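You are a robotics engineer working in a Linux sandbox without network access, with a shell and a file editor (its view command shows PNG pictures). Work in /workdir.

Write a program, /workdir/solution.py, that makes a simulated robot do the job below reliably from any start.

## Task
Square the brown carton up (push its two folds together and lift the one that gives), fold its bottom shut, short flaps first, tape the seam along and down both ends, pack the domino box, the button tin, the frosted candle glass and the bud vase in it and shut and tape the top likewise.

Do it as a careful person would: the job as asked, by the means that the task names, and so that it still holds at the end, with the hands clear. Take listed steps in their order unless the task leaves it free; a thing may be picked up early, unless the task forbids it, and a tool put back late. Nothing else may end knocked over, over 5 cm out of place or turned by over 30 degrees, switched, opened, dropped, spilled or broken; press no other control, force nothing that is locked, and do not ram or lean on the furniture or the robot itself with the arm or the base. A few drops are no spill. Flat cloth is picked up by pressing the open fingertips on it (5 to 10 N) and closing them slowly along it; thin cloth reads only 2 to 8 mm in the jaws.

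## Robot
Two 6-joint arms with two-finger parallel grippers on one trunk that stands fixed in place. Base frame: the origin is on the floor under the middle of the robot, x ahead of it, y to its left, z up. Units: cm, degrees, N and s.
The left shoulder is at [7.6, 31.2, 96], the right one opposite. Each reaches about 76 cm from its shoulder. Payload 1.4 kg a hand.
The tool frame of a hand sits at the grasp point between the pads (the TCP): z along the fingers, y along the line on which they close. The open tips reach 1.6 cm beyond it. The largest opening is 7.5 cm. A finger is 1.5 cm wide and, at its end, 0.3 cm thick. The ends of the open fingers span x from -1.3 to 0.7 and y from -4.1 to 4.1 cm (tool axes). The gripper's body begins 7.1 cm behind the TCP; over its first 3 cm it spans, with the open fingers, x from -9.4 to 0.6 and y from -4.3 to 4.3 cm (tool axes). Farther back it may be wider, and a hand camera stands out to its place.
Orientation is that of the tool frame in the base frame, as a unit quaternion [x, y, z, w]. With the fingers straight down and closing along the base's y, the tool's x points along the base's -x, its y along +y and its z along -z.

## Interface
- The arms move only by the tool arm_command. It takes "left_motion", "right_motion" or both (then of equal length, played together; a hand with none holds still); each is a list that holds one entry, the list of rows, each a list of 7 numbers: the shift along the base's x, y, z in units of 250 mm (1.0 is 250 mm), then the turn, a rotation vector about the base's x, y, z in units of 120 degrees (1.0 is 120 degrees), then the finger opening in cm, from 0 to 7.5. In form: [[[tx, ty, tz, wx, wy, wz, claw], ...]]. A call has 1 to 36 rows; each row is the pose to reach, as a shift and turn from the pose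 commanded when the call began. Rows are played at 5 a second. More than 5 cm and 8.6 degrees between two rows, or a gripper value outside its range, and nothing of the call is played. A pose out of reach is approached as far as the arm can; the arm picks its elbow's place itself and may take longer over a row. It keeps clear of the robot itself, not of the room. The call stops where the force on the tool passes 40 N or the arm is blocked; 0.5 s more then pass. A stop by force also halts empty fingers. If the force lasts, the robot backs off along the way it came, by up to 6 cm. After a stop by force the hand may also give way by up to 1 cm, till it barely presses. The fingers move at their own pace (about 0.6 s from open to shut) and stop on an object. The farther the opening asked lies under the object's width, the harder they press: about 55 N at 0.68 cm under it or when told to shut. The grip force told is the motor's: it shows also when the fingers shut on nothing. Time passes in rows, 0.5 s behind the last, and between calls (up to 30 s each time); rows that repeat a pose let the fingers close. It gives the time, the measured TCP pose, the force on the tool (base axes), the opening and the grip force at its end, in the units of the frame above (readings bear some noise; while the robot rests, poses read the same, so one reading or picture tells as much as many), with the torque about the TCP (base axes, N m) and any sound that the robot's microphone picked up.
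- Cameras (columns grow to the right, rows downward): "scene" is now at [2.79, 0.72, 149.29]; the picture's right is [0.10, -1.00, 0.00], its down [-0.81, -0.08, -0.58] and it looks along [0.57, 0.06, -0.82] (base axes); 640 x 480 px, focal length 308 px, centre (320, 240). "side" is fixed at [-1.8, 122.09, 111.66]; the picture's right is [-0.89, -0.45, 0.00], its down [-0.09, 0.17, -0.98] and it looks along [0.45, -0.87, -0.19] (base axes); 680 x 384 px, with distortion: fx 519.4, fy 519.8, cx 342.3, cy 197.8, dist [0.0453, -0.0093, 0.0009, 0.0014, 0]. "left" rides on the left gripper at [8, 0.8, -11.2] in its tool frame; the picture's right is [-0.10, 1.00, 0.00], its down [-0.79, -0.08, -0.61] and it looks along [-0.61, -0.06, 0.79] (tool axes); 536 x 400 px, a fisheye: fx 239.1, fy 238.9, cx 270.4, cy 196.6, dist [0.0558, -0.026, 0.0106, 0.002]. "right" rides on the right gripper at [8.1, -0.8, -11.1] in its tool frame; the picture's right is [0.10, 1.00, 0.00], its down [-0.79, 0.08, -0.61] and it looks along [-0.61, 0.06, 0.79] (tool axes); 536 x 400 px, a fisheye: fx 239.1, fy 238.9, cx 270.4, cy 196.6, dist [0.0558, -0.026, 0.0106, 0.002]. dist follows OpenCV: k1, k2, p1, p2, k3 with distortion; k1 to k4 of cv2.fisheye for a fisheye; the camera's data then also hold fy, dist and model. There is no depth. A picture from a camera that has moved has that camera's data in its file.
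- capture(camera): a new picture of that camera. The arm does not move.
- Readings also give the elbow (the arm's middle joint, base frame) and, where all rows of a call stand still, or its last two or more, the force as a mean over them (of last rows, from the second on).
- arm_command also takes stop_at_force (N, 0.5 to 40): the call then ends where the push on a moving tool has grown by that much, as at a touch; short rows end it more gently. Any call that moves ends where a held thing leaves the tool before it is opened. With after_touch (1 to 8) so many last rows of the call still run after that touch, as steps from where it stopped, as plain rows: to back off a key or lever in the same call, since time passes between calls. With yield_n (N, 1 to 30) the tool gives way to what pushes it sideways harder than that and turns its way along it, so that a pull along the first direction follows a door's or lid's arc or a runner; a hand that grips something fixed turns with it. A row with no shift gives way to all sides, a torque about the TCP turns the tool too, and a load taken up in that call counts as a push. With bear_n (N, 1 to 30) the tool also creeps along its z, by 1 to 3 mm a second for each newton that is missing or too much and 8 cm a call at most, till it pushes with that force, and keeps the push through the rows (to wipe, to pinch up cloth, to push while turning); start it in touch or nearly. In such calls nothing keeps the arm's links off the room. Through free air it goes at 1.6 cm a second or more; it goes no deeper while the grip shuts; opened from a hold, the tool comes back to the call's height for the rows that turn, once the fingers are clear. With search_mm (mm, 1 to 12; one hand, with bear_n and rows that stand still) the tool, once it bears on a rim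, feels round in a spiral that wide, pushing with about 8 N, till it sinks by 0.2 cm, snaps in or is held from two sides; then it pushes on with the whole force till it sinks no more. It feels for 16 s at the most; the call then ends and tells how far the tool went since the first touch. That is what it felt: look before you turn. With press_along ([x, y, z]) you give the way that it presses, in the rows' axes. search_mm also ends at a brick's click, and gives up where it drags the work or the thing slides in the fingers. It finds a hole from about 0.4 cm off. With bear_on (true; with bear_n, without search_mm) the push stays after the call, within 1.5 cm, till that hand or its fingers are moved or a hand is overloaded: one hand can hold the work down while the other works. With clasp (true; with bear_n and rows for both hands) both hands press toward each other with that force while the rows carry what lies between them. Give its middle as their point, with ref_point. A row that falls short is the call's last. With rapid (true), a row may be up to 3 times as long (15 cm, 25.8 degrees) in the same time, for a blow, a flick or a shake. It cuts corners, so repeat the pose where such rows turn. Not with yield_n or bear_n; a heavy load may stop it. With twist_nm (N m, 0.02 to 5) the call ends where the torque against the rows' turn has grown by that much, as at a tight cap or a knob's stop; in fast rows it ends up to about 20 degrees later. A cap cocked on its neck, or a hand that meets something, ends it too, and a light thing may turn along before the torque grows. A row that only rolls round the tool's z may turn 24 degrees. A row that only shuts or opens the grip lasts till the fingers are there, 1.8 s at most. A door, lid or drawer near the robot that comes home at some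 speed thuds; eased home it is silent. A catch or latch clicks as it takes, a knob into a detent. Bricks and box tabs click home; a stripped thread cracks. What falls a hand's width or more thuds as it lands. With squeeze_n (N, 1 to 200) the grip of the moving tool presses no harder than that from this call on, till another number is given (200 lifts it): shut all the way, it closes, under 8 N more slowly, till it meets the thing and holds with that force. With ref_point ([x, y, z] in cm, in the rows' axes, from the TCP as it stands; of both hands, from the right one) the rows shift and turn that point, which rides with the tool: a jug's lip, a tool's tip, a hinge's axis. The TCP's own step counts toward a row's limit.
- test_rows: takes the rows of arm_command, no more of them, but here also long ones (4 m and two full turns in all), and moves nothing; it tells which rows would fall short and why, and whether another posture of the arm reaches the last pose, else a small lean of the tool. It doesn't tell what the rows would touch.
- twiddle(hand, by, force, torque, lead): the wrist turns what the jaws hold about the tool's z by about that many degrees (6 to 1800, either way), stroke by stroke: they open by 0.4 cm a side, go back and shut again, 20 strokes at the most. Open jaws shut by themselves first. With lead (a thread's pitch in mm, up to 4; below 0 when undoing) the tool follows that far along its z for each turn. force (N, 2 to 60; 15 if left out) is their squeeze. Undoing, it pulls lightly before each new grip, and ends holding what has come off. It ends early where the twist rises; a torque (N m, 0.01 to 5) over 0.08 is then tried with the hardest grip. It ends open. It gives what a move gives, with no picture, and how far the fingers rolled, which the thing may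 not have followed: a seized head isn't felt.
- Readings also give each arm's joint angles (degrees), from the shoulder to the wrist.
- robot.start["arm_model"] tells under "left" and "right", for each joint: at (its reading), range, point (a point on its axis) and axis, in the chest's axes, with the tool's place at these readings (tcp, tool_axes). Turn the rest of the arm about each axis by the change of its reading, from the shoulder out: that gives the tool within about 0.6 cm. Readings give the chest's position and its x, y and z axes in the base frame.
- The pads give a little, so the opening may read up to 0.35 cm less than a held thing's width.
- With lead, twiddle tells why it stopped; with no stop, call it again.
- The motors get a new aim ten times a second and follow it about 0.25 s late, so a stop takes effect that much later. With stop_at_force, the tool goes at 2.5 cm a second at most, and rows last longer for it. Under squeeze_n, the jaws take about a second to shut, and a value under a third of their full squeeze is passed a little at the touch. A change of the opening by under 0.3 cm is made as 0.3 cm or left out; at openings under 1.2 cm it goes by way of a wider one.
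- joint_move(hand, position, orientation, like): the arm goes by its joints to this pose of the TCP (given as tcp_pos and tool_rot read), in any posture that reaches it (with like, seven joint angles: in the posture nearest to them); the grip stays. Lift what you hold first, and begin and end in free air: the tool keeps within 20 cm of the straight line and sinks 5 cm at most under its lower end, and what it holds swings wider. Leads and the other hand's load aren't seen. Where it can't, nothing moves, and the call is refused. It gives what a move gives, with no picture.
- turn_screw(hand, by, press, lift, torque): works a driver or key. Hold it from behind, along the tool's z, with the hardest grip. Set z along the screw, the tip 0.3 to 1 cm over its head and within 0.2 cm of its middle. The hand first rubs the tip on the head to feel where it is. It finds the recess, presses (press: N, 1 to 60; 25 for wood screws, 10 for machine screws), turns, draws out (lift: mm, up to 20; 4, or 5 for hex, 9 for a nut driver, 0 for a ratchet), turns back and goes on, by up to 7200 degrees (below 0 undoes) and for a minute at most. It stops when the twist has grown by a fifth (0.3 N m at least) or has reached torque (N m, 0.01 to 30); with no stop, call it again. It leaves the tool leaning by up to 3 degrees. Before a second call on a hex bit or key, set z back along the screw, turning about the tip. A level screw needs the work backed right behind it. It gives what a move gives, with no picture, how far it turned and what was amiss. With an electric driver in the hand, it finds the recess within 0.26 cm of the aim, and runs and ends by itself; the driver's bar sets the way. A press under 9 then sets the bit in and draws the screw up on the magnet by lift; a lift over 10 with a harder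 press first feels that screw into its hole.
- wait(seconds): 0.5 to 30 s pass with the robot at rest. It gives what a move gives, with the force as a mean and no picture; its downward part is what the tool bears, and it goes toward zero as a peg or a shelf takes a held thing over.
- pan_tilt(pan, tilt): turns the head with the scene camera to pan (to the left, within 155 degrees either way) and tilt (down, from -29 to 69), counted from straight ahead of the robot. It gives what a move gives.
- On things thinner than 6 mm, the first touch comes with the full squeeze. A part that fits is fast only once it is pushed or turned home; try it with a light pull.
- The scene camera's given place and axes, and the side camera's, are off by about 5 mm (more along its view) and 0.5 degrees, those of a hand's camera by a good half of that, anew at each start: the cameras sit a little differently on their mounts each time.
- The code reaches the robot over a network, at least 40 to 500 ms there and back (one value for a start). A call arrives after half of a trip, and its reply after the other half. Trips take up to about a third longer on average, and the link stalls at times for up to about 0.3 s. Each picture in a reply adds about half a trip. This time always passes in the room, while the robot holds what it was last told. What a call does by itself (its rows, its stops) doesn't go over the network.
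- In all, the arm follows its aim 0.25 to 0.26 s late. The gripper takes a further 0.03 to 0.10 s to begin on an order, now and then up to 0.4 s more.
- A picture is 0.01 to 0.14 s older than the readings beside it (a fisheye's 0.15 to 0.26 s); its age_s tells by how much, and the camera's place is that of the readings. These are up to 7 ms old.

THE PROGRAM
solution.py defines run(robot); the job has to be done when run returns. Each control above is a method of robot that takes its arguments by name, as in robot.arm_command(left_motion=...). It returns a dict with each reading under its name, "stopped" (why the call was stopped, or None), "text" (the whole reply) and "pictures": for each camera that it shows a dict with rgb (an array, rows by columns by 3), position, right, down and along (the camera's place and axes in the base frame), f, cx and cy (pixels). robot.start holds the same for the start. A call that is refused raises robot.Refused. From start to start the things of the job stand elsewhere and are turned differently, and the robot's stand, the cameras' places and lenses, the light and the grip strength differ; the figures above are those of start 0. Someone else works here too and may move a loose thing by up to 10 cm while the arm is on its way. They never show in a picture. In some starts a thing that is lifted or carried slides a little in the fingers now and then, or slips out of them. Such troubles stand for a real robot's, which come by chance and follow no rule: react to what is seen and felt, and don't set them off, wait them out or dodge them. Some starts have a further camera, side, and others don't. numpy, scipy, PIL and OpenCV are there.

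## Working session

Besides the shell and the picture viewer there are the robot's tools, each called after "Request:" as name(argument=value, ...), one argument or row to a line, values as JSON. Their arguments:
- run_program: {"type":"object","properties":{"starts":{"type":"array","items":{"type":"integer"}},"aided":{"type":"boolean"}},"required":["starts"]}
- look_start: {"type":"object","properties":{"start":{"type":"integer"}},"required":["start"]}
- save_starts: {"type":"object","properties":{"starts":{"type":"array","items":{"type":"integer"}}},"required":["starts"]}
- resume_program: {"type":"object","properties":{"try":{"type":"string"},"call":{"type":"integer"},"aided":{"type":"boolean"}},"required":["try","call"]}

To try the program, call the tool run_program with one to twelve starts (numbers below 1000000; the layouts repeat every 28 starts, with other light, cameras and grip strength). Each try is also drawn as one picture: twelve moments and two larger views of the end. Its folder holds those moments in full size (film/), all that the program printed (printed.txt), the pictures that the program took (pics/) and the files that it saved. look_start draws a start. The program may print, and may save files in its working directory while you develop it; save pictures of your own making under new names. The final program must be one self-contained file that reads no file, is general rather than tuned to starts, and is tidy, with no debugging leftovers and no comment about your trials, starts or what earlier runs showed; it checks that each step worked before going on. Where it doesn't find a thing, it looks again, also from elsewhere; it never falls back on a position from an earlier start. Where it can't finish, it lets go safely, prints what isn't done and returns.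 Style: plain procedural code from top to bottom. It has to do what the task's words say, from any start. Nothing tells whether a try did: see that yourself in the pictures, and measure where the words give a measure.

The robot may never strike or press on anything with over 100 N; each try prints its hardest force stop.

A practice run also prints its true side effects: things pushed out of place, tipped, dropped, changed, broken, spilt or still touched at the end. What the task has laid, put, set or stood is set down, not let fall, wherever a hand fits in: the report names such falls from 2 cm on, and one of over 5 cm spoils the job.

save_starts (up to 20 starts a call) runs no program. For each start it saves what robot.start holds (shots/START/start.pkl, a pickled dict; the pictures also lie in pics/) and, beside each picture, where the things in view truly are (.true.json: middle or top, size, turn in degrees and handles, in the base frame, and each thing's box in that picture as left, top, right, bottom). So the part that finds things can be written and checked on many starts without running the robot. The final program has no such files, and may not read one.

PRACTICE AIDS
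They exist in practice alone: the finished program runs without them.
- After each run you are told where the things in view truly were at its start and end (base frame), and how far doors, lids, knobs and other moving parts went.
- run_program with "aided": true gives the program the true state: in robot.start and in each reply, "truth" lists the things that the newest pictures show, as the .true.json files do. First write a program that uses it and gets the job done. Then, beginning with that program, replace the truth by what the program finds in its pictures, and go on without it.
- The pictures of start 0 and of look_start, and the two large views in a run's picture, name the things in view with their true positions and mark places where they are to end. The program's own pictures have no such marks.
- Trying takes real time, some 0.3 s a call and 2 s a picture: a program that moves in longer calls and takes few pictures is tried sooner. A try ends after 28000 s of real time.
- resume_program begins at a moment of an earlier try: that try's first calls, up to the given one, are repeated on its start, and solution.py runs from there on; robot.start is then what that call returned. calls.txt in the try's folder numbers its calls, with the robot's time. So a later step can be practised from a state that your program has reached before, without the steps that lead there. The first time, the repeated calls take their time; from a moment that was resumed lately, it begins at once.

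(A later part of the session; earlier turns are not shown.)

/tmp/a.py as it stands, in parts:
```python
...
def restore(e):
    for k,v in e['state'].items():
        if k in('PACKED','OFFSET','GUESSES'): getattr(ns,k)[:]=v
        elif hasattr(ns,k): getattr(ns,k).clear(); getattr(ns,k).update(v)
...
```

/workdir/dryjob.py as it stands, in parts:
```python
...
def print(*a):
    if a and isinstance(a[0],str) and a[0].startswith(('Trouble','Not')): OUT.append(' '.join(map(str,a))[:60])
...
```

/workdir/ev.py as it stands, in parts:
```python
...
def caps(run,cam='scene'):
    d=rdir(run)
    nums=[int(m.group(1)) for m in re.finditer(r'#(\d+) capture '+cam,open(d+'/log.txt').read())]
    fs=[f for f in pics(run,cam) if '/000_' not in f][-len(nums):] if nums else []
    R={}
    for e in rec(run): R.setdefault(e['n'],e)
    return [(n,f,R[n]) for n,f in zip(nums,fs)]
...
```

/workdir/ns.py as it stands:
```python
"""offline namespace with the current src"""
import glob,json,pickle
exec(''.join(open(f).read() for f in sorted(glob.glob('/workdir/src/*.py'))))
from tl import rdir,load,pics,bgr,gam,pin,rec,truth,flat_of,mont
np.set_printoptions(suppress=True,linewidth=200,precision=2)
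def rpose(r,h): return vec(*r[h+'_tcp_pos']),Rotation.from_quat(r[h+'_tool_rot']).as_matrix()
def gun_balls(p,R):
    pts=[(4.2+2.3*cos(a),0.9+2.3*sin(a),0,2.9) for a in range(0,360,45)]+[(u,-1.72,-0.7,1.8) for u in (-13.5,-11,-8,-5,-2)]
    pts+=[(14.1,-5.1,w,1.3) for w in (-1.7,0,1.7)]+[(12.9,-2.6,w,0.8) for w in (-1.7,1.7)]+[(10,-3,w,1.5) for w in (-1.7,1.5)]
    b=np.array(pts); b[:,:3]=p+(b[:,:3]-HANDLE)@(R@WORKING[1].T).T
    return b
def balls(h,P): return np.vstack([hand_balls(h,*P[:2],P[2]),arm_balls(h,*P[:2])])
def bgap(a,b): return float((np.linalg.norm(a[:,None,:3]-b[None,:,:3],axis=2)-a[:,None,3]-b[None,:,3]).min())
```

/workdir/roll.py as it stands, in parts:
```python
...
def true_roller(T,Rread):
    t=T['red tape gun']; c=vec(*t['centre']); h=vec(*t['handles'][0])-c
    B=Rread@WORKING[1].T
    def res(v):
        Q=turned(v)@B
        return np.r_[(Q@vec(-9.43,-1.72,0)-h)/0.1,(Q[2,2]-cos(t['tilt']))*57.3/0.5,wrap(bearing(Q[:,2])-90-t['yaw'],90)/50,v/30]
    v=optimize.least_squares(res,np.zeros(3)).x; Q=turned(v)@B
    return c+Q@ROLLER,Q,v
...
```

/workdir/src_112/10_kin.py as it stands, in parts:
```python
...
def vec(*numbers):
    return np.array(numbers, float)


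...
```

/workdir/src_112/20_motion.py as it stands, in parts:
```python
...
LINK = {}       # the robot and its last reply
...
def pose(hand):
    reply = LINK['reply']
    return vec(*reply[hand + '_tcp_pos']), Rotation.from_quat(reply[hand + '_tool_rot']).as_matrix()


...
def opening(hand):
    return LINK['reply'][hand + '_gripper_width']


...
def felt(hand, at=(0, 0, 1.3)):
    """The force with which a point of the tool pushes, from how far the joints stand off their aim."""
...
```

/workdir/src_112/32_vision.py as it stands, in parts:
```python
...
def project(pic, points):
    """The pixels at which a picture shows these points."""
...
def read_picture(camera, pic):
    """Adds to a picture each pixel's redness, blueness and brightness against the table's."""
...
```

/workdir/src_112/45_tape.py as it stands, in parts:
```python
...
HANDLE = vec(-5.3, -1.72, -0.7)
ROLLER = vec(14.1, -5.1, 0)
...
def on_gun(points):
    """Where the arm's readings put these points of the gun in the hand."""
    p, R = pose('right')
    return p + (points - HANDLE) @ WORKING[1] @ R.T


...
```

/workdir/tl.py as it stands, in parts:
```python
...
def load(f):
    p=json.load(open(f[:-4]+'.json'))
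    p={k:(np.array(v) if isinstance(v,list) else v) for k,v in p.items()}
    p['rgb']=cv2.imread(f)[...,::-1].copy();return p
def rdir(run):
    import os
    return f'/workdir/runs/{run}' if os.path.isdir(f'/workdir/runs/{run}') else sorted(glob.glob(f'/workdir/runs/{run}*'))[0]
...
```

```bash
cd /workdir && cat roll.py; ./py roll.py 112_start15 234 300 | cut -c1-200; ls runs/112_start15/pics | sed -n 25,60p | tr '\n' ' '
```

```text
"""roll.py RUN n0 n1: read and true roller place in the box frame"""
import sys; from ev import *
def true_roller(T,Rread):
    t=T['red tape gun']; c=vec(*t['centre']); h=vec(*t['handles'][0])-c
    B=Rread@WORKING[1].T
    def res(v):
        Q=turned(v)@B
        return np.r_[(Q@vec(-9.43,-1.72,0)-h)/0.1,(Q[2,2]-cos(t['tilt']))*57.3/0.5,wrap(bearing(Q[:,2])-90-t['yaw'],90)/50,v/30]
    v=optimize.least_squares(res,np.zeros(3)).x; Q=turned(v)@B
    return c+Q@ROLLER,Q,v
if __name__=='__main__':
  run,a,b=sys.argv[1],int(sys.argv[2]),int(sys.argv[3])
  L={}
  for l in open(rdir(run)+'/log.txt'):
    m=re.match(r'#(\d+) ',l)
    if m: n=int(m.group(1))
    if l.startswith('ROLL'): L[n]=l
  seen=set()
  for e in rec(run):
    n=e['n']
    if a<=n<=b and n in L and n not in seen:
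        seen.add(n); T=e['truth']; restore(e)
        f,k=vec(*T['brown carton']['centre']),vec(*T['brown carton back wall']['centre']); m=(f+k)/2
        A=rot(Z,CARTON['turn']+wrap(bearing(k-f)-CARTON['turn'],180))
        r,Q,v=true_roller(T,rpose(e['r'],'right')[1])
        l=L[n]; print(n,re.sub(r'\s+',' ',l[5:l.index('trim')]),'TRUE',(A.T@(r-m)).round(1),'w',(A.T@Q[:,2]*57.3).round(0)[1:],'tilt %.0f'%np.degrees(np.arcsin(-Q[2,0])),l[l.rindex('] ')+2:].strip(),'' if 'red tape gun' in e['fresh'] else 'STALE')
247 [-10.5 8.5 80. 0. 0. ] -> [ 0.2 -10.7 8.2]  TRUE [  1.1 -10.8   7.3] w [-3. -4.] tilt 74 [' [0. 0. 0.]'] 
248 [-10.5 8. 80. 0. 0. ] -> [ 0.1 -10.8 8.1]  TRUE [  1.5 -11.8   9.3] w [-2. -5.] tilt 71 [' [0. 0. 0.]'] 
250 [-15. 7. 82. 0. 0.] -> [ 0.2 -14.3 6.9]  TRUE [  3.8 -16.3  11.4] w [-6. -8.] tilt 68 [' [0.  0.  0.2]'] 
251 [-14.5 0.4 84. 0. 0. ] -> [ 0.4 -14.8 2.1]  TRUE [  3.4 -15.6   3.1] w [-6. -6.] tilt 73 [' [0.  0.  0.2]'] 
252 [-14.5 -0.8 84. 0. 0. ] -> [ 0.3 -14.8 0.6]  TRUE [  3.3 -15.7   1.6] w [-6. -6.] tilt 73 [' [0.  0.  0.2]'] 
253 [-12.6 -0.8 84. 7. 0. ] -> [ -0.7 -10.5 -1.8]  TRUE [  2.  -12.5  -1.1] w [-5. -5.] tilt 77 [' [0.  0.  0.2]'] 
254 [-12.6 0.4 84. 7. 0. ] -> [ -0.8 -10.6 -1.2]  TRUE [  2.  -12.6  -0.6] w [-4. -5.] tilt 78 [' [0.  0.  0.2]'] 
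255 [-12.6 1.6 84. 7. 0. ] -> [ -0.5 -10.6 0.3]  TRUE [  2.2 -12.7   1. ] w [-4. -5.] tilt 78 [' [0.  0.  0.2]'] 
256 [-12.6 2.8 84. 7. 0. ] -> [ -0.4 -10.5 1.8]  TRUE [  2.  -12.7   2.5] w [-5. -4.] tilt 78 [' [0.  0.  0.2]'] 
257 [-12.6 3.5 84. 7. 0. ] -> [ -0.4 -10.5 2.3]  TRUE [  2.2 -12.6   2.9] w [-4. -4.] tilt 78 [' [0.  0.  0.2]'] 
258 [-12.6 4.2 84. 7. 0. ] -> [ -0.2 -10.6 3. ]  TRUE [  2.3 -12.6   3.6] w [-4. -4.] tilt 78 [' [0.  0.  0.2]'] 
259 [-12.6 4.9 84. 7. 0. ] -> [ -0.1 -10.6 3.6]  TRUE [  2.4 -12.6   4.1] w [-4. -4.] tilt 78 [' [0.  0.  0.2]'] 
260 [-13.5 4.9 84. 0. 0. ] -> [ 1.1 -14. 5.2]  TRUE [  3.9 -14.8   6. ] w [-5. -6.] tilt 73 [' [0.  0.  0.2]'] 
261 [-14.5 0.4 84. 0. 0. ] -> [ 0.7 -14.9 1.3]  TRUE [  2.8 -16.    2.3] w [-5. -6.] tilt 73 [' [ 0.   0.  -0.8]'] 
262 [-14.5 -0.8 84. 0. 0. ] -> [ 0.6 -14.7 -0.3]  TRUE [  2.3 -15.8   0.6] w [-5. -5.] tilt 74 [' [ 0.   0.  -0.8]'] 
263 [-12.6 -0.8 84. 7. 0. ] -> [ -0.3 -10.5 -1.8]  TRUE [  1.3 -12.5  -1. ] w [-5. -5.] tilt 77 [' [ 0.   0.  -0.8]'] 
264 [-12.6 0.4 84. 7. 0. ] -> [ -0.2 -10.5 -0.9]  TRUE [  1.4 -12.7  -0.2] w [-6. -5.] tilt 77 [' [ 0.   0.  -0.8]'] 
265 [-12.6 1.6 84. 7. 0. ] -> [ -0.3 -10.4 0.6]  TRUE [  1.4 -12.7   1.3] w [-6. -5.] tilt 77 ['rip [ 0.   0.  -0.8]'] 
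266 [-12.6 2.8 84. 7. 0. ] -> [ -0.3 -10.4 1.4]  TRUE [  1.4 -12.6   2.1] w [-4. -5.] tilt 78 ['rip [ 0.   0.  -0.8]'] 
267 [-12.6 4. 84. 7. 0. ] -> [ -0.2 -10.4 2.4]  TRUE [  1.5 -12.7   3.1] w [-4. -5.] tilt 77 [' [ 0.   0.  -0.8]'] 
268 [-12.6 4.7 84. 7. 0. ] -> [ -0.2 -10.4 3.2]  TRUE [  1.5 -12.7   4. ] w [-4. -5.] tilt 77 ['rip [ 0.   0.  -0.8]'] 
269 [-12.6 5.4 84. 7. 0. ] -> [ -0.1 -10.5 4. ]  TRUE [  1.6 -12.7   4.7] w [-4. -5.] tilt 78 [' [ 0.   0.  -0.8]'] 
270 [-12.6 5.4 83. 1.5 0. ] -> [ 0.5 -11. 4.6]  TRUE [  2.2 -12.5   5.3] w [-6. -5.] tilt 76 [' [ 0.   0.  -0.8]'] 
271 [-12.6 6.2 83. 1.5 0. ] -> [ 0.6 -10.8 6. ]  TRUE [  2.4 -10.8   6.6] w [-6. -6.] tilt 78 [' [ 0.1  1.3 -0.8]'] 
272 [-9.6 6.9 80. 0. 0.5] -> [ 0.2 -9.3 6. ]  TRUE [ 1.9 -9.3  6.6] w [-5. -5.] tilt 75 [' [ 0.1  1.3 -0.8]'] 
273 [-10.2 6.7 77. 0. 4. ] -> [-0. -9.6 5.5]  TRUE [ 1.7 -9.8  6.6] w [-4. -5.] tilt 73 [' [ 0.1  1.3 -0.8]'] 
274 [-10. 6.7 75. 0. 8. ] -> [-0.2 -9.5 5.3]  TRUE [ 1.5 -9.6  6.5] w [-7. -4.] tilt 71 ['rip [ 0.1  1.3 -0.8]'] 
275 [-7.5 6.7 73. 0. 9. ] -> [-0.3 -8.7 5. ]  TRUE [ 1.4 -9.1  6.6] w [-5. -4.] tilt 67 [' [ 0.1  1.3 -0.8]'] 
277 [-3. 6.7 72. 0. 9. ] -> [-0.3 -3.3 5. ]  TRUE [ 1.4 -3.5  6.6] w [-4. -5.] tilt 67 ['rip [ 0.1  1.3 -0.8]'] 
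281 [ 3. 6.7 55. 0. 9. ] -> [-0. 2.5 5.6]  TRUE [1.8 2.4 6.6] w [-5. -5.] tilt 51 ['rip [-1.4  1.7 -0.7]'] 
282 [ 7. 6.7 46. 0. 9. ] -> [0. 6.5 6.2]  TRUE [1.9 6.5 6.6] w [-6. -5.] tilt 43 [' [-2.1  2.1 -0.7]'] 
283 [10.2 6.7 41. 0. 8. ] -> [ 0.4 10. 6.5]  TRUE [ 2.  10.   6.6] w [-6. -5.] tilt 38 ['snap [-2.3  2.3 -0.7]'] 
285 [11. 6.7 40. 0. 3. ] -> [ 0.6 11.6 6.3]  TRUE [ 2.2 11.8  6.1] w [-6. -5.] tilt 39 [' [-2.3  2.3 -0.7]'] 
286 [14.2 6.9 38. 0. 0. ] -> [ 0.8 14.9 7.4]  TRUE [ 2.  15.   7.4] w [-8. -6.] tilt 36 [' [-2.3  2.3 -1.2]'] 
287 [14.2 3.8 38. 0. 0. ] -> [ 0.2 14.4 3.9]  TRUE [ 1.4 14.7  3.7] w [-7. -6.] tilt 36 [' [-2.3  2.3 -1.2]'] 
288 [13.4 3.4 38. 0. 0. ] -> [ 0.3 13.2 3.8]  TRUE [ 1.3 13.6  3.6] w [-6. -6.] tilt 36 [' [-2.3  2.3 -1.2]'] 
289 [12.6 3.3 38. -3. 0. ] -> [ 0.2 12.2 4. ]  TRUE [ 1.5 12.7  4. ] w [-7. -7.] tilt 35 [' [-2.3  2.3 -1.2]'] 
290 [12.6 3.3 38. -7. 0. ] -> [ 0.3 12. 4. ]  TRUE [ 1.8 12.8  3.8] w [-7. -8.] tilt 36 [' [-2.3  2.3 -1.2]'] 
291 [12.6 1.5 41. -7. 0. ] -> [ 0.5 11.9 2. ]  TRUE [ 1.9 12.8  1.7] w [-7. -8.] tilt 38 [' [-2.3  2.3 -1.2]'] 
292 [12.6 0.2 41. -7. 0. ] -> [ 0.2 12. 0.4]  TRUE [ 1.4 12.7  0.2] w [-6. -8.] tilt 38 [' [-2.3  2.3 -1.2]'] 
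032_left.json 032_left.png 049_scene.json 049_scene.png 050_scene.json 050_scene.png 053_right.json 053_right.png 070_scene.json 070_scene.png 071_scene.json 071_scene.png 074_right.json 074_right.png 078_scene.json 078_scene.png 079_scene.json 079_scene.png 082_right.json 082_right.png 098_scene.json 098_scene.png 099_scene.json 099_scene.png 100_scene.json 100_scene.png 114_scene.json 114_scene.png 115_scene.json 115_scene.png 116_scene.json 116_scene.png 117_scene.json 117_scene.png 118_scene.json 118_scene.png 
```

```bash
cd /workdir && cat ev.py; cat py; grep -n '^#2[34][0-9] ' runs/112_start15/log.txt | cut -c1-200
```

```text
import ns,re; from ns import *
def caps(run,cam='scene'):
    d=rdir(run)
    nums=[int(m.group(1)) for m in re.finditer(r'#(\d+) capture '+cam,open(d+'/log.txt').read())]
    fs=[f for f in pics(run,cam) if '/000_' not in f][-len(nums):] if nums else []
    R={}
    for e in rec(run): R.setdefault(e['n'],e)
    return [(n,f,R[n]) for n,f in zip(nums,fs)]
def draw(raw,p,best,size=300):
    P=carton_panels(best)[0]; q=project(p,P.reshape(-1,3)); c=(q.min(0)+q.max(0))/2; h=max(np.ptp(q,axis=0))/2+14; k=size/2/h
    a=cv2.warpAffine(gam(bgr(raw['rgb']),0.75),np.column_stack([np.eye(2),h-c])*k,(size,size),flags=cv2.INTER_CUBIC)
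    m=P.mean(1); v=dict(p,tints=a,f=p['f']*k,cx=(p['cx']-c[0]+h)*k,cy=(p['cy']-c[1]+h)*k)
    lab=paint(v,P[np.argsort(m[:,2]-np.linalg.norm(m-p['position'],axis=1))])
    a[:-1,:-1][(lab[1:,:-1]!=lab[:-1,:-1])|(lab[:-1,1:]!=lab[:-1,:-1])]=(255,0,0)
    return a
def restore(e):
    for k,v in e['state'].items():
        if k in('PACKED','OFFSET','GUESSES'): getattr(ns,k)[:]=v
        elif hasattr(ns,k): getattr(ns,k).clear(); getattr(ns,k).update(v)
    for c in [CARTON]+GUESSES:
        if c: c['stance']=next(s for s in (LYING,STANDING,ON_END) if np.allclose(s,c['stance']))
#!/bin/bash
cd /workdir; PYTHONPATH=$PYTHONPATH:/workdir exec python "$@"
449:#230 t=405 | R [ 31.8 -48.5  76.2] e[ 0.5 -0.4  0.3] r[-1. -1.  1.] F[-1.  0. -2.] g2.17  
450:#231 t=407 | R [ 31.6 -48.5  76.2] e[ 0.3 -0.3  0.3] r[-1. -1.  1.] F[-0.  0. -2.] g7.47  
451:#232 t=408 | R [ 31.6 -48.4  79. ] e[ 0.3 -0.2  0.1] r[-0. -0.  1.] F[-0.  0. -0.] g7.47  
452:#233 t=410 | R [ 31.7 -48.3 101.1] e[ 0.4 -0.1  0.1] r[-1. -1.  1.] F[-1.  0. -1.] g7.47  
453:#234 t=412 | R [ 30.1 -42.  106.3] e[0.1 0.  0.3] r[-1. -1.  1.] F[ 0.  0. -1.] g7.47  
455:#235 capture scene
458:#236 capture scene
460:#237 t=419 | R [ 34.4 -46.5  82.8] e[-0.2  0.1  0. ] r[ 1.  1. -0.] F[ 1. -0. -1.] g7.47  
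461:#238 capture right
463:#239 t=421 | R [ 34.9 -47.1  75.9] e[-0.  0.  0.] r[ 0.  0. -0.] F[ 0.  0. -0.] g7.47  
464:#240 t=423 | R [ 35.3 -47.1  76. ] e[0.4 0.1 0.1] r[ 1. -1. -0.] F[-1. -1.  0.] g2.19  
467:#241 t=424 | R [ 35.3 -47.   80.1] e[0.4 0.1 0.2] r[ 1. -1. -0.] F[-1. -1. -0.] g2.17  
468:#242 t=426 | R [ 35.5 -47.1  98.4] e[0.5 0.1 0.5] r[-0. -2. -0.] F[-1. -0. -1.] g2.17  
469:#243 capture scene
472:#244 t=435 | L [ 39.6   2.5 104.1] e[ 0.2 -0.1  0.2] r[-0. -0.  0.] F[ 0. -0. -0.] g7.50 | R [ 59.3 -12.6 115.1] e[  1.4 -10.8  -3.3] r[  1.  34. -24.] F[20. 31.  1.] g2.17  
473:#245 t=437 | L [ 39.6   2.5 104.1] e[ 0.2 -0.1  0.2] r[-0. -0.  0.] F[-0. -0. -0.] g7.50 | R [ 57.6  -1.7 118.8] e[-0.4  0.1  0.5] r[0. 1. 0.] F[ 1.  1. -0.] g2.17  
474:#246 t=441 | L [38.8  3.3 92.9] e[ 4.3 -3.7  5.8] r[-10. -12.   0.] F[  1.  -0. -16.] g5.59  
476:#247 t=443 | R [ 56.   -0.3 114.5] e[ 0.1  0.  -0.3] r[ 0. -0.  0.] F[-0. -1. -0.] g2.17  
478:#248 t=444 | R [ 56.   -0.3 114.3] e[0.1 0.1 0.1] r[ 0. -1.  0.] F[-0. -1. -0.] g2.17  
480:#249 capture scene
```

```bash
cd /workdir && cat > rv.py <<'E'
"""rv.py RUN...: roller pictures with read (blue) and true (green) roller"""
import sys; from ev import *; from roll import true_roller
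out=[]
for run in sys.argv[1:]:
    log=open(rdir(run)+'/log.txt').read()
    ns_=[int(m.group(1)) for m in re.finditer(r'MARK aim (\d+)',log)]
    for n,f,e in caps(run):
        if n in ns_:
            restore(e); LINK['reply']=e['r']; raw=load(f); p=read_picture('scene',raw)
            r,Q,v=true_roller(e['truth'],rpose(e['r'],'right')[1])
            c=project(p,on_gun(ROLLER)); h=45; k=300/2/h
            a=cv2.warpAffine(gam(bgr(raw['rgb']),0.75),np.column_stack([np.eye(2),h-c])*k,(300,300),flags=cv2.INTER_CUBIC)
            for pt,col in ((on_gun(ROLLER),(255,0,0)),(r,(0,255,0))):
                cv2.circle(a,tuple(((project(p,pt)-c+h)*k).astype(int).tolist()),3,col,-1)
            cv2.putText(a,'%s/%d'%(run,n),(3,14),0,0.45,(255,255,255))
            out.append(a)
while len(out)%4: out.append(out[0]*0)
cv2.imwrite('v/a.png',np.vstack([np.hstack(out[i:i+4]) for i in range(0,len(out),4)]))
E
./py rv.py 112_start15 112_start10 112_start19
```

```text
(no output)
```

View /workdir/v/a.png

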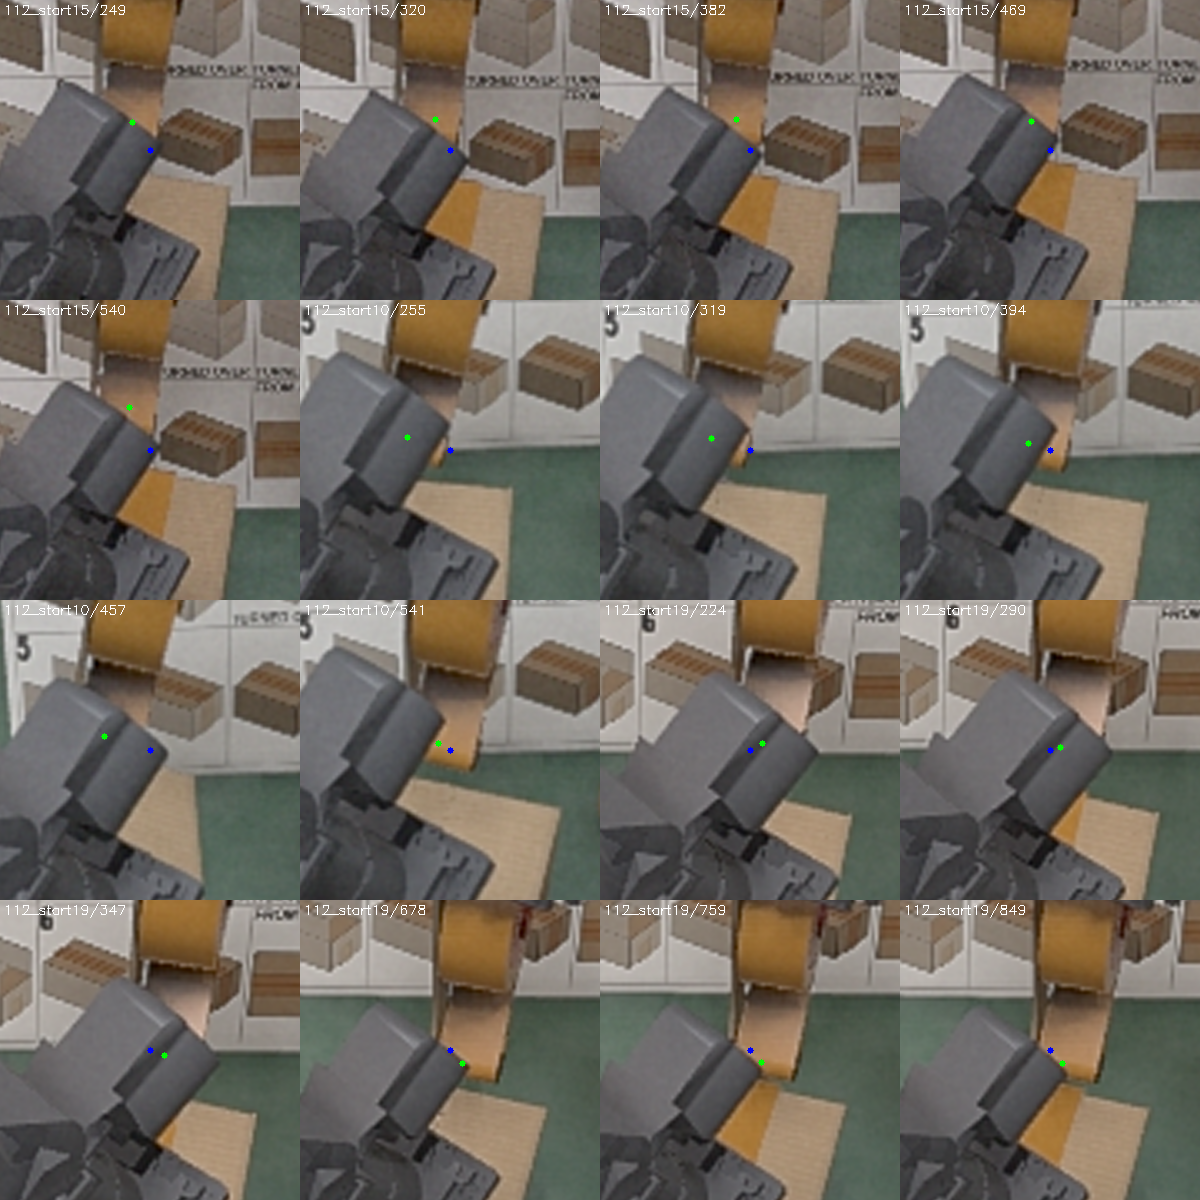

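```bash
cd /workdir && cat > t7.py <<'E'
import sys; from ev import *; from roll import true_roller
run,a,b=sys.argv[1],int(sys.argv[2]),int(sys.argv[3])
seen=set()
for e in rec(run):
    n=e['n']
    if a<=n<=b and n not in seen:
        seen.add(n); restore(e); LINK['reply']=e['r']; T=e['truth']; t=T['red tape gun']
        r,Q,v=true_roller(T,rpose(e['r'],'right')[1])
        p,R=pose('right'); c=vec(*t['centre'])
        print(n,'centre-read',(c-on_gun(vec(0,0,0))).round(1),'grip in tool',(R.T@(c+Q@HANDLE-p)).round(1),'rot',(R.T@v).round(0),'F',felt('right').round(0),'fresh' if 'red tape gun' in e['fresh'] else 'STALE', 'w',opening('right'))
E
./py t7.py 112_start15 239 256; cat t6.py | head -40
```

```text
239 centre-read [-0.2 -0.3  0.3] grip in tool [-0.2  0.1 -0.3] rot [-0.  0.  0.] F [ 0.  0. -0.] fresh w 7.47
240 centre-read [-0.7  0.2  0.3] grip in tool [-0.2 -0.1 -0.4] rot [ 1. -1. -5.] F [-1. -1.  0.] fresh w 2.19
241 centre-read [-0.8  0.2  0.1] grip in tool [-0.4 -0.3 -0.3] rot [ 5. -3. -3.] F [-1. -1. -0.] fresh w 2.17
242 centre-read [-0.9 -0.   0. ] grip in tool [-0.5 -0.1 -0.3] rot [-3. -1. -5.] F [-1. -0. -1.] fresh w 2.17
243 centre-read [-1.2  0.2  0. ] grip in tool [-0.6 -0.4 -0.3] rot [-2. -1. -5.] F [-1. -0. -1.] fresh w 2.17
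245 centre-read [-0.4  0.4  1.4] grip in tool [-1.2  1.  -0.4] rot [ 1. -6. -9.] F [ 1.  1. -0.] fresh w 2.17
246 centre-read [-0.5  0.4  1.2] grip in tool [-1.   1.  -0.4] rot [ 1. -5. -8.] F [ 1.  0. -0.] fresh w 2.17
247 centre-read [-0.5  0.5 -0.8] grip in tool [0.8 1.2 0.1] rot [-1. -4. -5.] F [-0. -1. -0.] fresh w 2.17
248 centre-read [-0.1  0.5  1.3] grip in tool [-1.1  0.7 -0.2] rot [ 0. -5. -8.] F [-0. -1. -0.] fresh w 2.17
249 centre-read [-0.1  0.6  1.3] grip in tool [-1.1  0.7 -0.2] rot [-1. -5. -8.] F [-0. -1. -0.] fresh w 2.17
250 centre-read [-0.2  0.8  4.6] grip in tool [-4.1  0.8 -0.6] rot [  0.  -7. -12.] F [ 0.  0. -0.] fresh w 2.17
251 centre-read [-0.4  0.7  1.3] grip in tool [-1.1  1.  -0.1] rot [-0. -5. -8.] F [ 1.  0. -2.] fresh w 2.17
252 centre-read [-0.2  0.7  1.2] grip in tool [-1.   0.9 -0. ] rot [-0. -5. -8.] F [ 1.  0. -2.] fresh w 2.17
253 centre-read [0.5 0.3 1.2] grip in tool [-0.9  0.4 -0.3] rot [ 1. -5. -9.] F [-9. -1. -4.] fresh w 2.17
254 centre-read [0.4 0.3 1.2] grip in tool [-0.8  0.5 -0.3] rot [ 2. -5. -9.] F [-10.  -1.  -3.] fresh w 2.17
255 centre-read [0.4 0.2 1.3] grip in tool [-0.9  0.4 -0.4] rot [  1.  -6. -10.] F [-10.  -1.  -4.] fresh w 2.17
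256 centre-read [0.4 0.2 1.2] grip in tool [-0.8  0.5 -0.4] rot [  0.  -5. -10.] F [-9. -0. -4.] fresh w 2.17
exec(open('/workdir/t4.py').read().split("if __name__")[0])
for fy,fx in ((-3.5,42),(-3.5,42.5),(-5,42.5)):
    mid=vec(fx,fy,TABLE+12.6); root,out=hinge(mid,np.eye(3),Y)
    for dx,lean,slope,rl in ((0.5,44,100,50),(0.5,44,103,50),(0,44,100,50),(0.5,48,100,50),(0.5,44,100,56),(0,47,100,53)):
        Rr=(*flap_grip(mid+vec(7.67,0,4.9),np.eye(3),slope,rl),0)
        o=[]
        for roll in (38,45,50):
            L=astride('left',root+dx*X,out,X,lean,0,roll=roll)
            o.append(gap(L,Rr,False)+' rm %.0f'%room('left',*L[:2]))
        _print(fx,fy,dx,lean,slope,rl,'R rm %.0f'%room('right',*Rr[:2]),' | '.join(o), 'trunk %.1f'%gap_to_trunk(hand_balls('left',*L)))
```

```bash
cd /workdir && ./py roll.py 112_start10 240 300 | cut -c1-150 | awk 'NR<=14'; ./py t7.py 112_start10 245 260
```

```text
253 [-10.5 8.5 80. 0. 0. ] -> [ 0.1 -10.6 8.6]  TRUE [  0.3 -11.1   8.4] w [  5. -10.] tilt 73 [' [0. 0. 0.]'] 
254 [-10.5 8. 80. 0. 0. ] -> [ 0.3 -11. 8.6]  TRUE [  0.3 -11.5   8.5] w [  6. -10.] tilt 73 [' [0. 0. 0.]'] 
256 [-15. 7. 82. 0. 0.] -> [ -0.4 -12.6 6.5]  TRUE [  4.  -13.3   8.1] w [ -2. -12.] tilt 71 [' [0.  0.  0.2]'] 
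257 [-14.5 0.4 84. 0. 0. ] -> [ 0.5 -13.8 0.7]  TRUE [  4.7 -13.8   0.8] w [ -2. -11.] tilt 75 [' [0.  0.  0.2]'] 
258 [-14.5 -0.8 84. 0. 0. ] -> [ 0.5 -15.1 1.4]  TRUE [  4.2 -14.4   0.1] w [ -3. -10.] tilt 75 [' [0.  0.  0.2]'] 
259 [-12.6 -0.8 84. 7. 0. ] -> [ -0.4 -11.2 -2.7]  TRUE [  3.2 -12.6  -3.3] w [-4. -9.] tilt 77 [' [0.  0.  0.2]'] 
260 [-12.6 0.4 84. 7. 0. ] -> [ -0.6 -11. -2. ]  TRUE [  3.2 -12.5  -2.6] w [-2. -9.] tilt 78 [' [0.  0.  0.2]'] 
261 [-12.6 1.6 84. 7. 0. ] -> [ -0.6 -11. -0.2]  TRUE [  3.1 -12.5  -0.8] w [-2. -9.] tilt 78 [' [0.  0.  0.2]'] 
262 [-12.6 2.8 84. 7. 0. ] -> [ -0.4 -11.1 1.9]  TRUE [  3.7 -12.6   1.4] w [  2. -10.] tilt 77 [' [0.  0.  0.2]'] 
263 [-12.6 3.5 84. 7. 0. ] -> [ -0.3 -11.1 2.4]  TRUE [  3.4 -12.4   1.6] w [-0. -9.] tilt 78 [' [0.  0.  0.2]'] 
264 [-12.6 4.2 84. 7. 0. ] -> [ 0.3 -11.2 2.3]  TRUE [  4.4 -12.5   1.6] w [  0. -11.] tilt 76 [' [0.  0.  0.2]'] 
265 [-12.6 4.9 84. 7. 0. ] -> [ 0.4 -11. 3.2]  TRUE [  4.5 -12.6   2.9] w [  2. -11.] tilt 76 [' [0.  0.  0.2]'] 
266 [-12.6 5.6 84. 7. 0. ] -> [ 0.4 -11.1 3.4]  TRUE [  4.5 -12.6   2.9] w [  2. -11.] tilt 76 [' [0.  0.  0.2]'] 
267 [-12.6 6.3 84. 7. 0. ] -> [ 0.2 -11.1 4.3]  TRUE [  4.1 -12.6   3.8] w [ -0. -11.] tilt 76 [' [0.  0.  0.2]'] 
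245 centre-read [0.5 0.1 0.3] grip in tool [ 0.5  0.2 -0.2] rot [0. 0. 0.] F [ 0.  0. -0.] fresh w 7.47
246 centre-read [0.5 0.2 0.4] grip in tool [ 0.6  0.1 -0.3] rot [-0.  0. -0.] F [0. 0. 0.] fresh w 2.18
247 centre-read [ 0.3  0.2 -0.4] grip in tool [ 0.4  0.  -0. ] rot [-0. -5. -0.] F [-0. -0.  0.] fresh w 2.18
248 centre-read [ 0.4  0.  -1. ] grip in tool [0.3 0.3 0.1] rot [-1. -9. -0.] F [-0. -0.  0.] fresh w 2.18
249 centre-read [ 0.4  0.1 -1. ] grip in tool [0.4 0.2 0.2] rot [-1. -9. -0.] F [-0. -0.  0.] fresh w 2.18
251 centre-read [-0.2  0.9 -0.4] grip in tool [0.4 0.7 0.1] rot [ 2. -9. -3.] F [ 1.  0. -0.] fresh w 2.18
252 centre-read [-0.2  0.8 -0.3] grip in tool [0.4 0.7 0. ] rot [ 2. -9. -3.] F [ 1.  0. -0.] fresh w 2.18
253 centre-read [-0.   0.9 -0.3] grip in tool [0.3 0.5 0.1] rot [ 2. -9. -3.] F [ 0. -0. -0.] fresh w 2.18
254 centre-read [-0.   0.8 -0.3] grip in tool [0.2 0.5 0.1] rot [ 3. -9. -2.] F [-0. -0. -1.] fresh w 2.18
255 centre-read [-0.   0.9 -0.2] grip in tool [0.2 0.6 0.1] rot [ 2. -9. -3.] F [-0. -0. -1.] fresh w 2.18
256 centre-read [-0.3  1.3  1.5] grip in tool [-1.4  0.7  0.3] rot [  3. -10.  -5.] F [ 0.  1. -1.] fresh w 2.18
257 centre-read [-0.6  1.3  0.1] grip in tool [-0.1  1.   0.4] rot [ 2. -9. -4.] F [ 1.  0. -0.] fresh w 2.18
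258 centre-read [-0.9  1.2 -1.4] grip in tool [1.2 1.4 0.5] rot [ 1. -8. -2.] F [ 0.  0. -3.] fresh w 2.18
259 centre-read [ 0.4  0.9 -0.4] grip in tool [0.5 0.3 0.2] rot [ 1. -9. -6.] F [-11.  -4.  -4.] fresh w 2.18
260 centre-read [ 0.4  0.9 -0.4] grip in tool [0.5 0.3 0.3] rot [ 3. -9. -5.] F [-11.  -3.  -3.] fresh w 2.2
```

```bash
cd /workdir && for s in 10 1 15 2 19; do echo == $s; grep -v '^#' runs/112_start$s/log.txt | grep -E '^held|^roller|^tape|Trouble|MARK (13|21)' | cut -c1-150; done
```

```text
== 10
Trouble: stopped in row 3 (right hand): the held thing left the tool; the commanded pose is now the measured one
Trouble: stopped in row 1 (right hand): the held thing left the tool; the commanded pose is now the measured one
Trouble: a flap was missed
MARK 13 seal  226 t=455
MARK 13 seal  240 t=480
held 7.7 [46.4  1.4 84.2 -2.  90.  90.  90.  90. ] [0.4 1.8 7.7]
roller [ 0.  -0.3] -8.5
Trouble: the tape does not stick to the far end
MARK 13 seal  298 t=596
MARK 13 seal  304 t=613
held 8.1 [46.4  1.1 81.6 -2.  90.  90.  90.  90. ] [0.2 1.1 4.9]
roller [ 0.  -0.4] -7.7
Trouble: the tape does not stick to the far end
MARK 13 seal  359 t=728
MARK 13 seal  365 t=745
MARK 13 seal  379 t=768
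held 8.4 [46.6  0.5 79.2 -2.  90.  90.  90.  90. ] [0.1 0.5 1.7]
roller [ 0.  -0.4] -3.6
MARK 13 seal  442 t=909
held 6.4 [49.3  2.7 91.  -2.  90.  90.  90.8 90. ] [ 2.5  2.4 11.2]
roller [ 0. -0.] -10.0
Trouble: the tape does not stick to the far end
MARK 13 seal  506 t=1034
MARK 13 seal  512 t=1052
MARK 13 seal  526 t=1075
held 8.8 [46.6 -0.5 74.5 -2.  90.  90.  90.  90. ] [-0.1 -0.1 -1.1]
roller [ 0.  -0.7] 2.2
== 1
Trouble: the frosted candle glass is not where it was
MARK 13 seal  232 t=444
MARK 13 seal  246 t=466
held 7.4 [47.8 -5.2 76.8 -2.  90.  90.  90.  90. ] [-0.2  0.4 -0.8]
roller [-6.   1.5] -1.8
MARK 13 seal  308 t=603
tape 9988998888888888888888888888888888888888888888778
MARK 21 seal  499 t=983
held 7.4 [43.4  2.2 79.1 -2.  90.  90.  90.  90. ] [0.2 0.  0. ]
roller [-0.3 -1. ] 4.7
MARK 21 seal  563 t=1120
tape 9988899988888888888888889988888888888998899999999
== 15
Trouble: the frosted candle glass is not where it was
MARK 13 seal  220 t=392
MARK 13 seal  234 t=412
held 7.4 [45.6  1.6 80.9 -2.  90.  90.  90.  90. ] [0.1 0.5 2.2]
roller [ 0. -0.] -10.0
MARK 13 seal  304 t=549
tape 7988889988889998777889855555555555555555555555555
held 7.7 [46.   1.5 79.8 -2.  90.  90.  90.  90. ] [ 0.1  0.  -0.8]
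roller [-0.9  2.8] -2.8
MARK 13 seal  366 t=675
tape 7988988888888888888889855555555555555555555555555
held 7.7 [46.1  1.5 79.6 -2.  90.  90.  90.  90. ] [0.1 0.1 0. ]
roller [-1.5  5.6] 1.1
MARK 13 seal  438 t=812
tape 7999989889998888888899855555555555555555555555555
MARK 13 seal  453 t=832
tape 8987789988888988887899855555555555555555555555555
held 7.8 [46.1  1.3 79.4 -2.  90.  90.  90.  90. ] [ 0.2  0.  -0.4]
roller [-0.2  5. ] 0.2
MARK 13 seal  524 t=971
tape 7988899988888888888899855555555555555555555555555
held 7.8 [46.2  1.3 79.6 -2.  90.  90.  90.  90. ] [ 0.1  0.1 -0.2]
roller [-1.2  5.7] 0.9
MARK 13 seal  585 t=1095
tape 8988888788888888888889855555555555555555555455555
MARK 13 seal  587 t=1095
tape 8999988888888898888889855555555555555555555555555
MARK 13 seal  589 t=1095
tape 6998888888888888888889955555555555555555555544555
MARK 13 seal  591 t=1095
tape 7999988898888888888889855555555555555555555555555
== 2
Trouble: stopped in row 1 (left hand): the held thing left the tool; the commanded pose is now the measured one
MARK 13 seal  221 t=384
MARK 13 seal  235 t=404
held 8.0 [45.6  0.9 77.1 -2.  90.  90.  90.  90. ] [-0.1 -0.1 -1.7]
roller [ 0.  -0.1] -8.7
MARK 13 seal  298 t=532
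tape 9999889998888889999988889999999999999999999999988
MARK 21 seal  489 t=885
held 7.1 [44.9  3.2 79.3 -2.  90.  90.  90.  90. ] [0.1 0.  0. ]
roller [-0.5 -0.5] 4.8
MARK 21 seal  553 t=1014
tape 9998998888888888888889989999999999999999999999999
== 19
Trouble: the button tin is not where it was
Trouble: stopped in row 12 (left hand): the arm was blocked; the commanded pose is now the measured one
MARK 13 seal  195 t=347
MARK 13 seal  209 t=367
held 7.3 [46.2 -6.5 73.9 -2.  90.  90.  90.  90. ] [-0.1  0.2 -0.4]
roller [ 0. -0.] -10.0
MARK 13 seal  274 t=494
tape 9999998888889888888888999999888899999755555988899
held 7.6 [46.1 -7.  73.  -2.  90.  86.2 96.8 90. ] [-0.2 -0.4 -1.3]
roller [-4.5  5.6] 1.9
Trouble: the tape does not stick to the far end
MARK 13 seal  331 t=595
tape 9888888888889899888888899999988899999755555888899
held 7.3 [46.  -7.2 74.1 -2.  90.  90.  97.5 90. ] [-0.2 -0.2 -0.4]
roller [ 0. -0.] -10.0
Trouble: stopped in row 3 (right hand): the arm was blocked; the commanded pose is now the measured one
Trouble: a pose was out of reach
MARK 13 seal  417 t=746
tape 9888998888889888988888999999999988999999999877779
Trouble: the bud vase is not where it was
Trouble: the bud vase was missed
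Trouble: the bud vase was missed
MARK 21 seal  663 t=1213
held 7.1 [47.7 -5.1 72.6 -2.  90.  90.  90.8 90. ] [-0.1  0.   0. ]
roller [-1.8  0.1] -1.9
MARK 21 seal  728 t=1340
tape 9999899999889999898899655555555555555555555555555
MARK 21 seal  743 t=1359
tape 9988888999888889888999655555555555555555555555555
held 6.0 [48.  -5.3 71.5 -2.  90.  83.2 90.  90. ] [ 0.2 -0.2 -1.1]
roller [-2.6  5.6] 1.3
Trouble: stopped in row 3 (right hand): the arm was blocked; the commanded pose is now the measured one
Trouble: a pose was out of reach
MARK 21 seal  833 t=1513
tape 9988888998888888999989999999999999999655555998555
held 6.1 [48.  -5.3 71.1 -2.  90.  84.  90.  90. ] [ 0.3 -0.2 -1.5]
roller [-3.2  5.6] 1.3
Trouble: stopped in row 3 (right hand): the arm was blocked; the commanded pose is now the measured one
Trouble: a pose was out of reach
MARK 21 seal  902 t=1641
tape 9988999888888998988888889999999999999999999999999
```

```bash
cd /workdir && cat slide.py; awk '/^#249 /,/^#256 /' runs/112_start10/log.txt | cut -c1-220
```

```text
"""slide.py RUN n0 n1: how carton and left hand move during a stroke"""
import sys; from ev import *; from roll import true_roller
run,a,b=sys.argv[1],int(sys.argv[2]),int(sys.argv[3])
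L={}
for l in open(rdir(run)+'/log.txt'):
    m=re.match(r'#(\d+) ',l)
    if m: n=int(m.group(1))
    if l.startswith('ROLL'): L[n]=re.sub(r'\s+',' ',l[5:l.index('trim')])+(' rip' if 'rip' in l else '')+(' snap' if 'snap' in l else '')
seen=set(); A0=None
for e in rec(run):
    n=e['n']
    if a<=n<=b and n not in seen:
        seen.add(n); T=e['truth']; restore(e); ns.LINK['reply']=e['r']
        f,k=vec(*T['brown carton']['centre']),vec(*T['brown carton back wall']['centre']); m=(f+k)/2
        t=CARTON['turn']+wrap(bearing(k-f)-CARTON['turn'],180)
        if A0 is None: A0,m0,t0,l0=rot(Z,t),m,t,ns.fingertips('left')
        r,Q,v=true_roller(T,rpose(e['r'],'right')[1])
        print(n,'box',(A0.T@(m-m0))[:2].round(1),'%.0f'%(t-t0),'Ltip',(A0.T@(ns.fingertips('left')-l0)).round(1),'FL',(A0.T@ns.felt('left')).round(0),'FR',(A0.T@ns.felt('right',WORKING[1].T@(ROLLER-HANDLE))).round(0),'T',(rot(Z,t).T@(r-m)).round(1),L.get(n,''))
#249 capture scene
    see 6913/0.98 (1) [46.  -0.3 86.6] turn 76.6 shear -2.0 flaps [48.0, 49.0, 86.0, 90.0] ERR [-0.2  0.   0. ] 0.1 max 0.4
     wall 87.4 bot - 46 89 - [46.1 -0.3 86.6] 74.2
#250 t=505 | L [ 40.1   1.4 103.9] e[ 0.2 -0.1  0.1] r[-0. -0.  0.] F[-0.  0. -0.] g7.50 | R [ 61.1 -17.3 112.9] e[  2.3 -13.8  -5.8] r[  6.  44. -32.] F[19. 30. -0.] g2.18  
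#251 t=508 | L [ 40.2   1.4 104. ] e[ 0.2 -0.1  0.1] r[-0. -0.  0.] F[-0.  0. -0.] g7.50 | R [ 58.4  -3.5 118.6] e[-0.3  0.  -0.1] r[0. 1. 0.] F[ 1.  0. -0.] g2.18  
#252 t=513 | L [39.4  2.1 93.3] e[ 4.3 -3.8  6.4] r[-11. -13.   0.] F[  2.  -1. -18.] g5.47  
     wall 87.8 bot 88 90 90 90 [46.6  1.6 86.6] 82.5
#253 t=514 | R [ 56.3  -2.  114.9] e[-0.1  0.   0.1] r[ 0. -1.  0.] F[ 0. -0. -0.] g2.18  
ROLL [-10.5   8.5  80.    0.    0. ] -> [  0.1 -10.6   8.6] trim [-0.1  0.   0. ] [' [0. 0. 0.]']
#254 t=516 | R [ 56.3  -2.1 114.9] e[-0.   0.1  0.6] r[ 0. -2.  0.] F[-0. -0. -1.] g2.18  
ROLL [-10.5   8.   80.    0.    0. ] -> [  0.3 -11.    8.6] trim [-0.2  0.   0. ] [' [0. 0. 0.]']
#255 capture scene
held 7.7 [46.4  1.4 84.2 -2.  90.  90.  90.  90. ] [0.4 1.8 7.7]
MARK aim 255 t=516
roller [ 0.  -0.3] -8.5
#256 t=518 | R [ 59.4   0.  112.8] e[-0.5  0.   0.9] r[ 0. -1.  0.] F[ 0.  1. -1.] g2.18  
```

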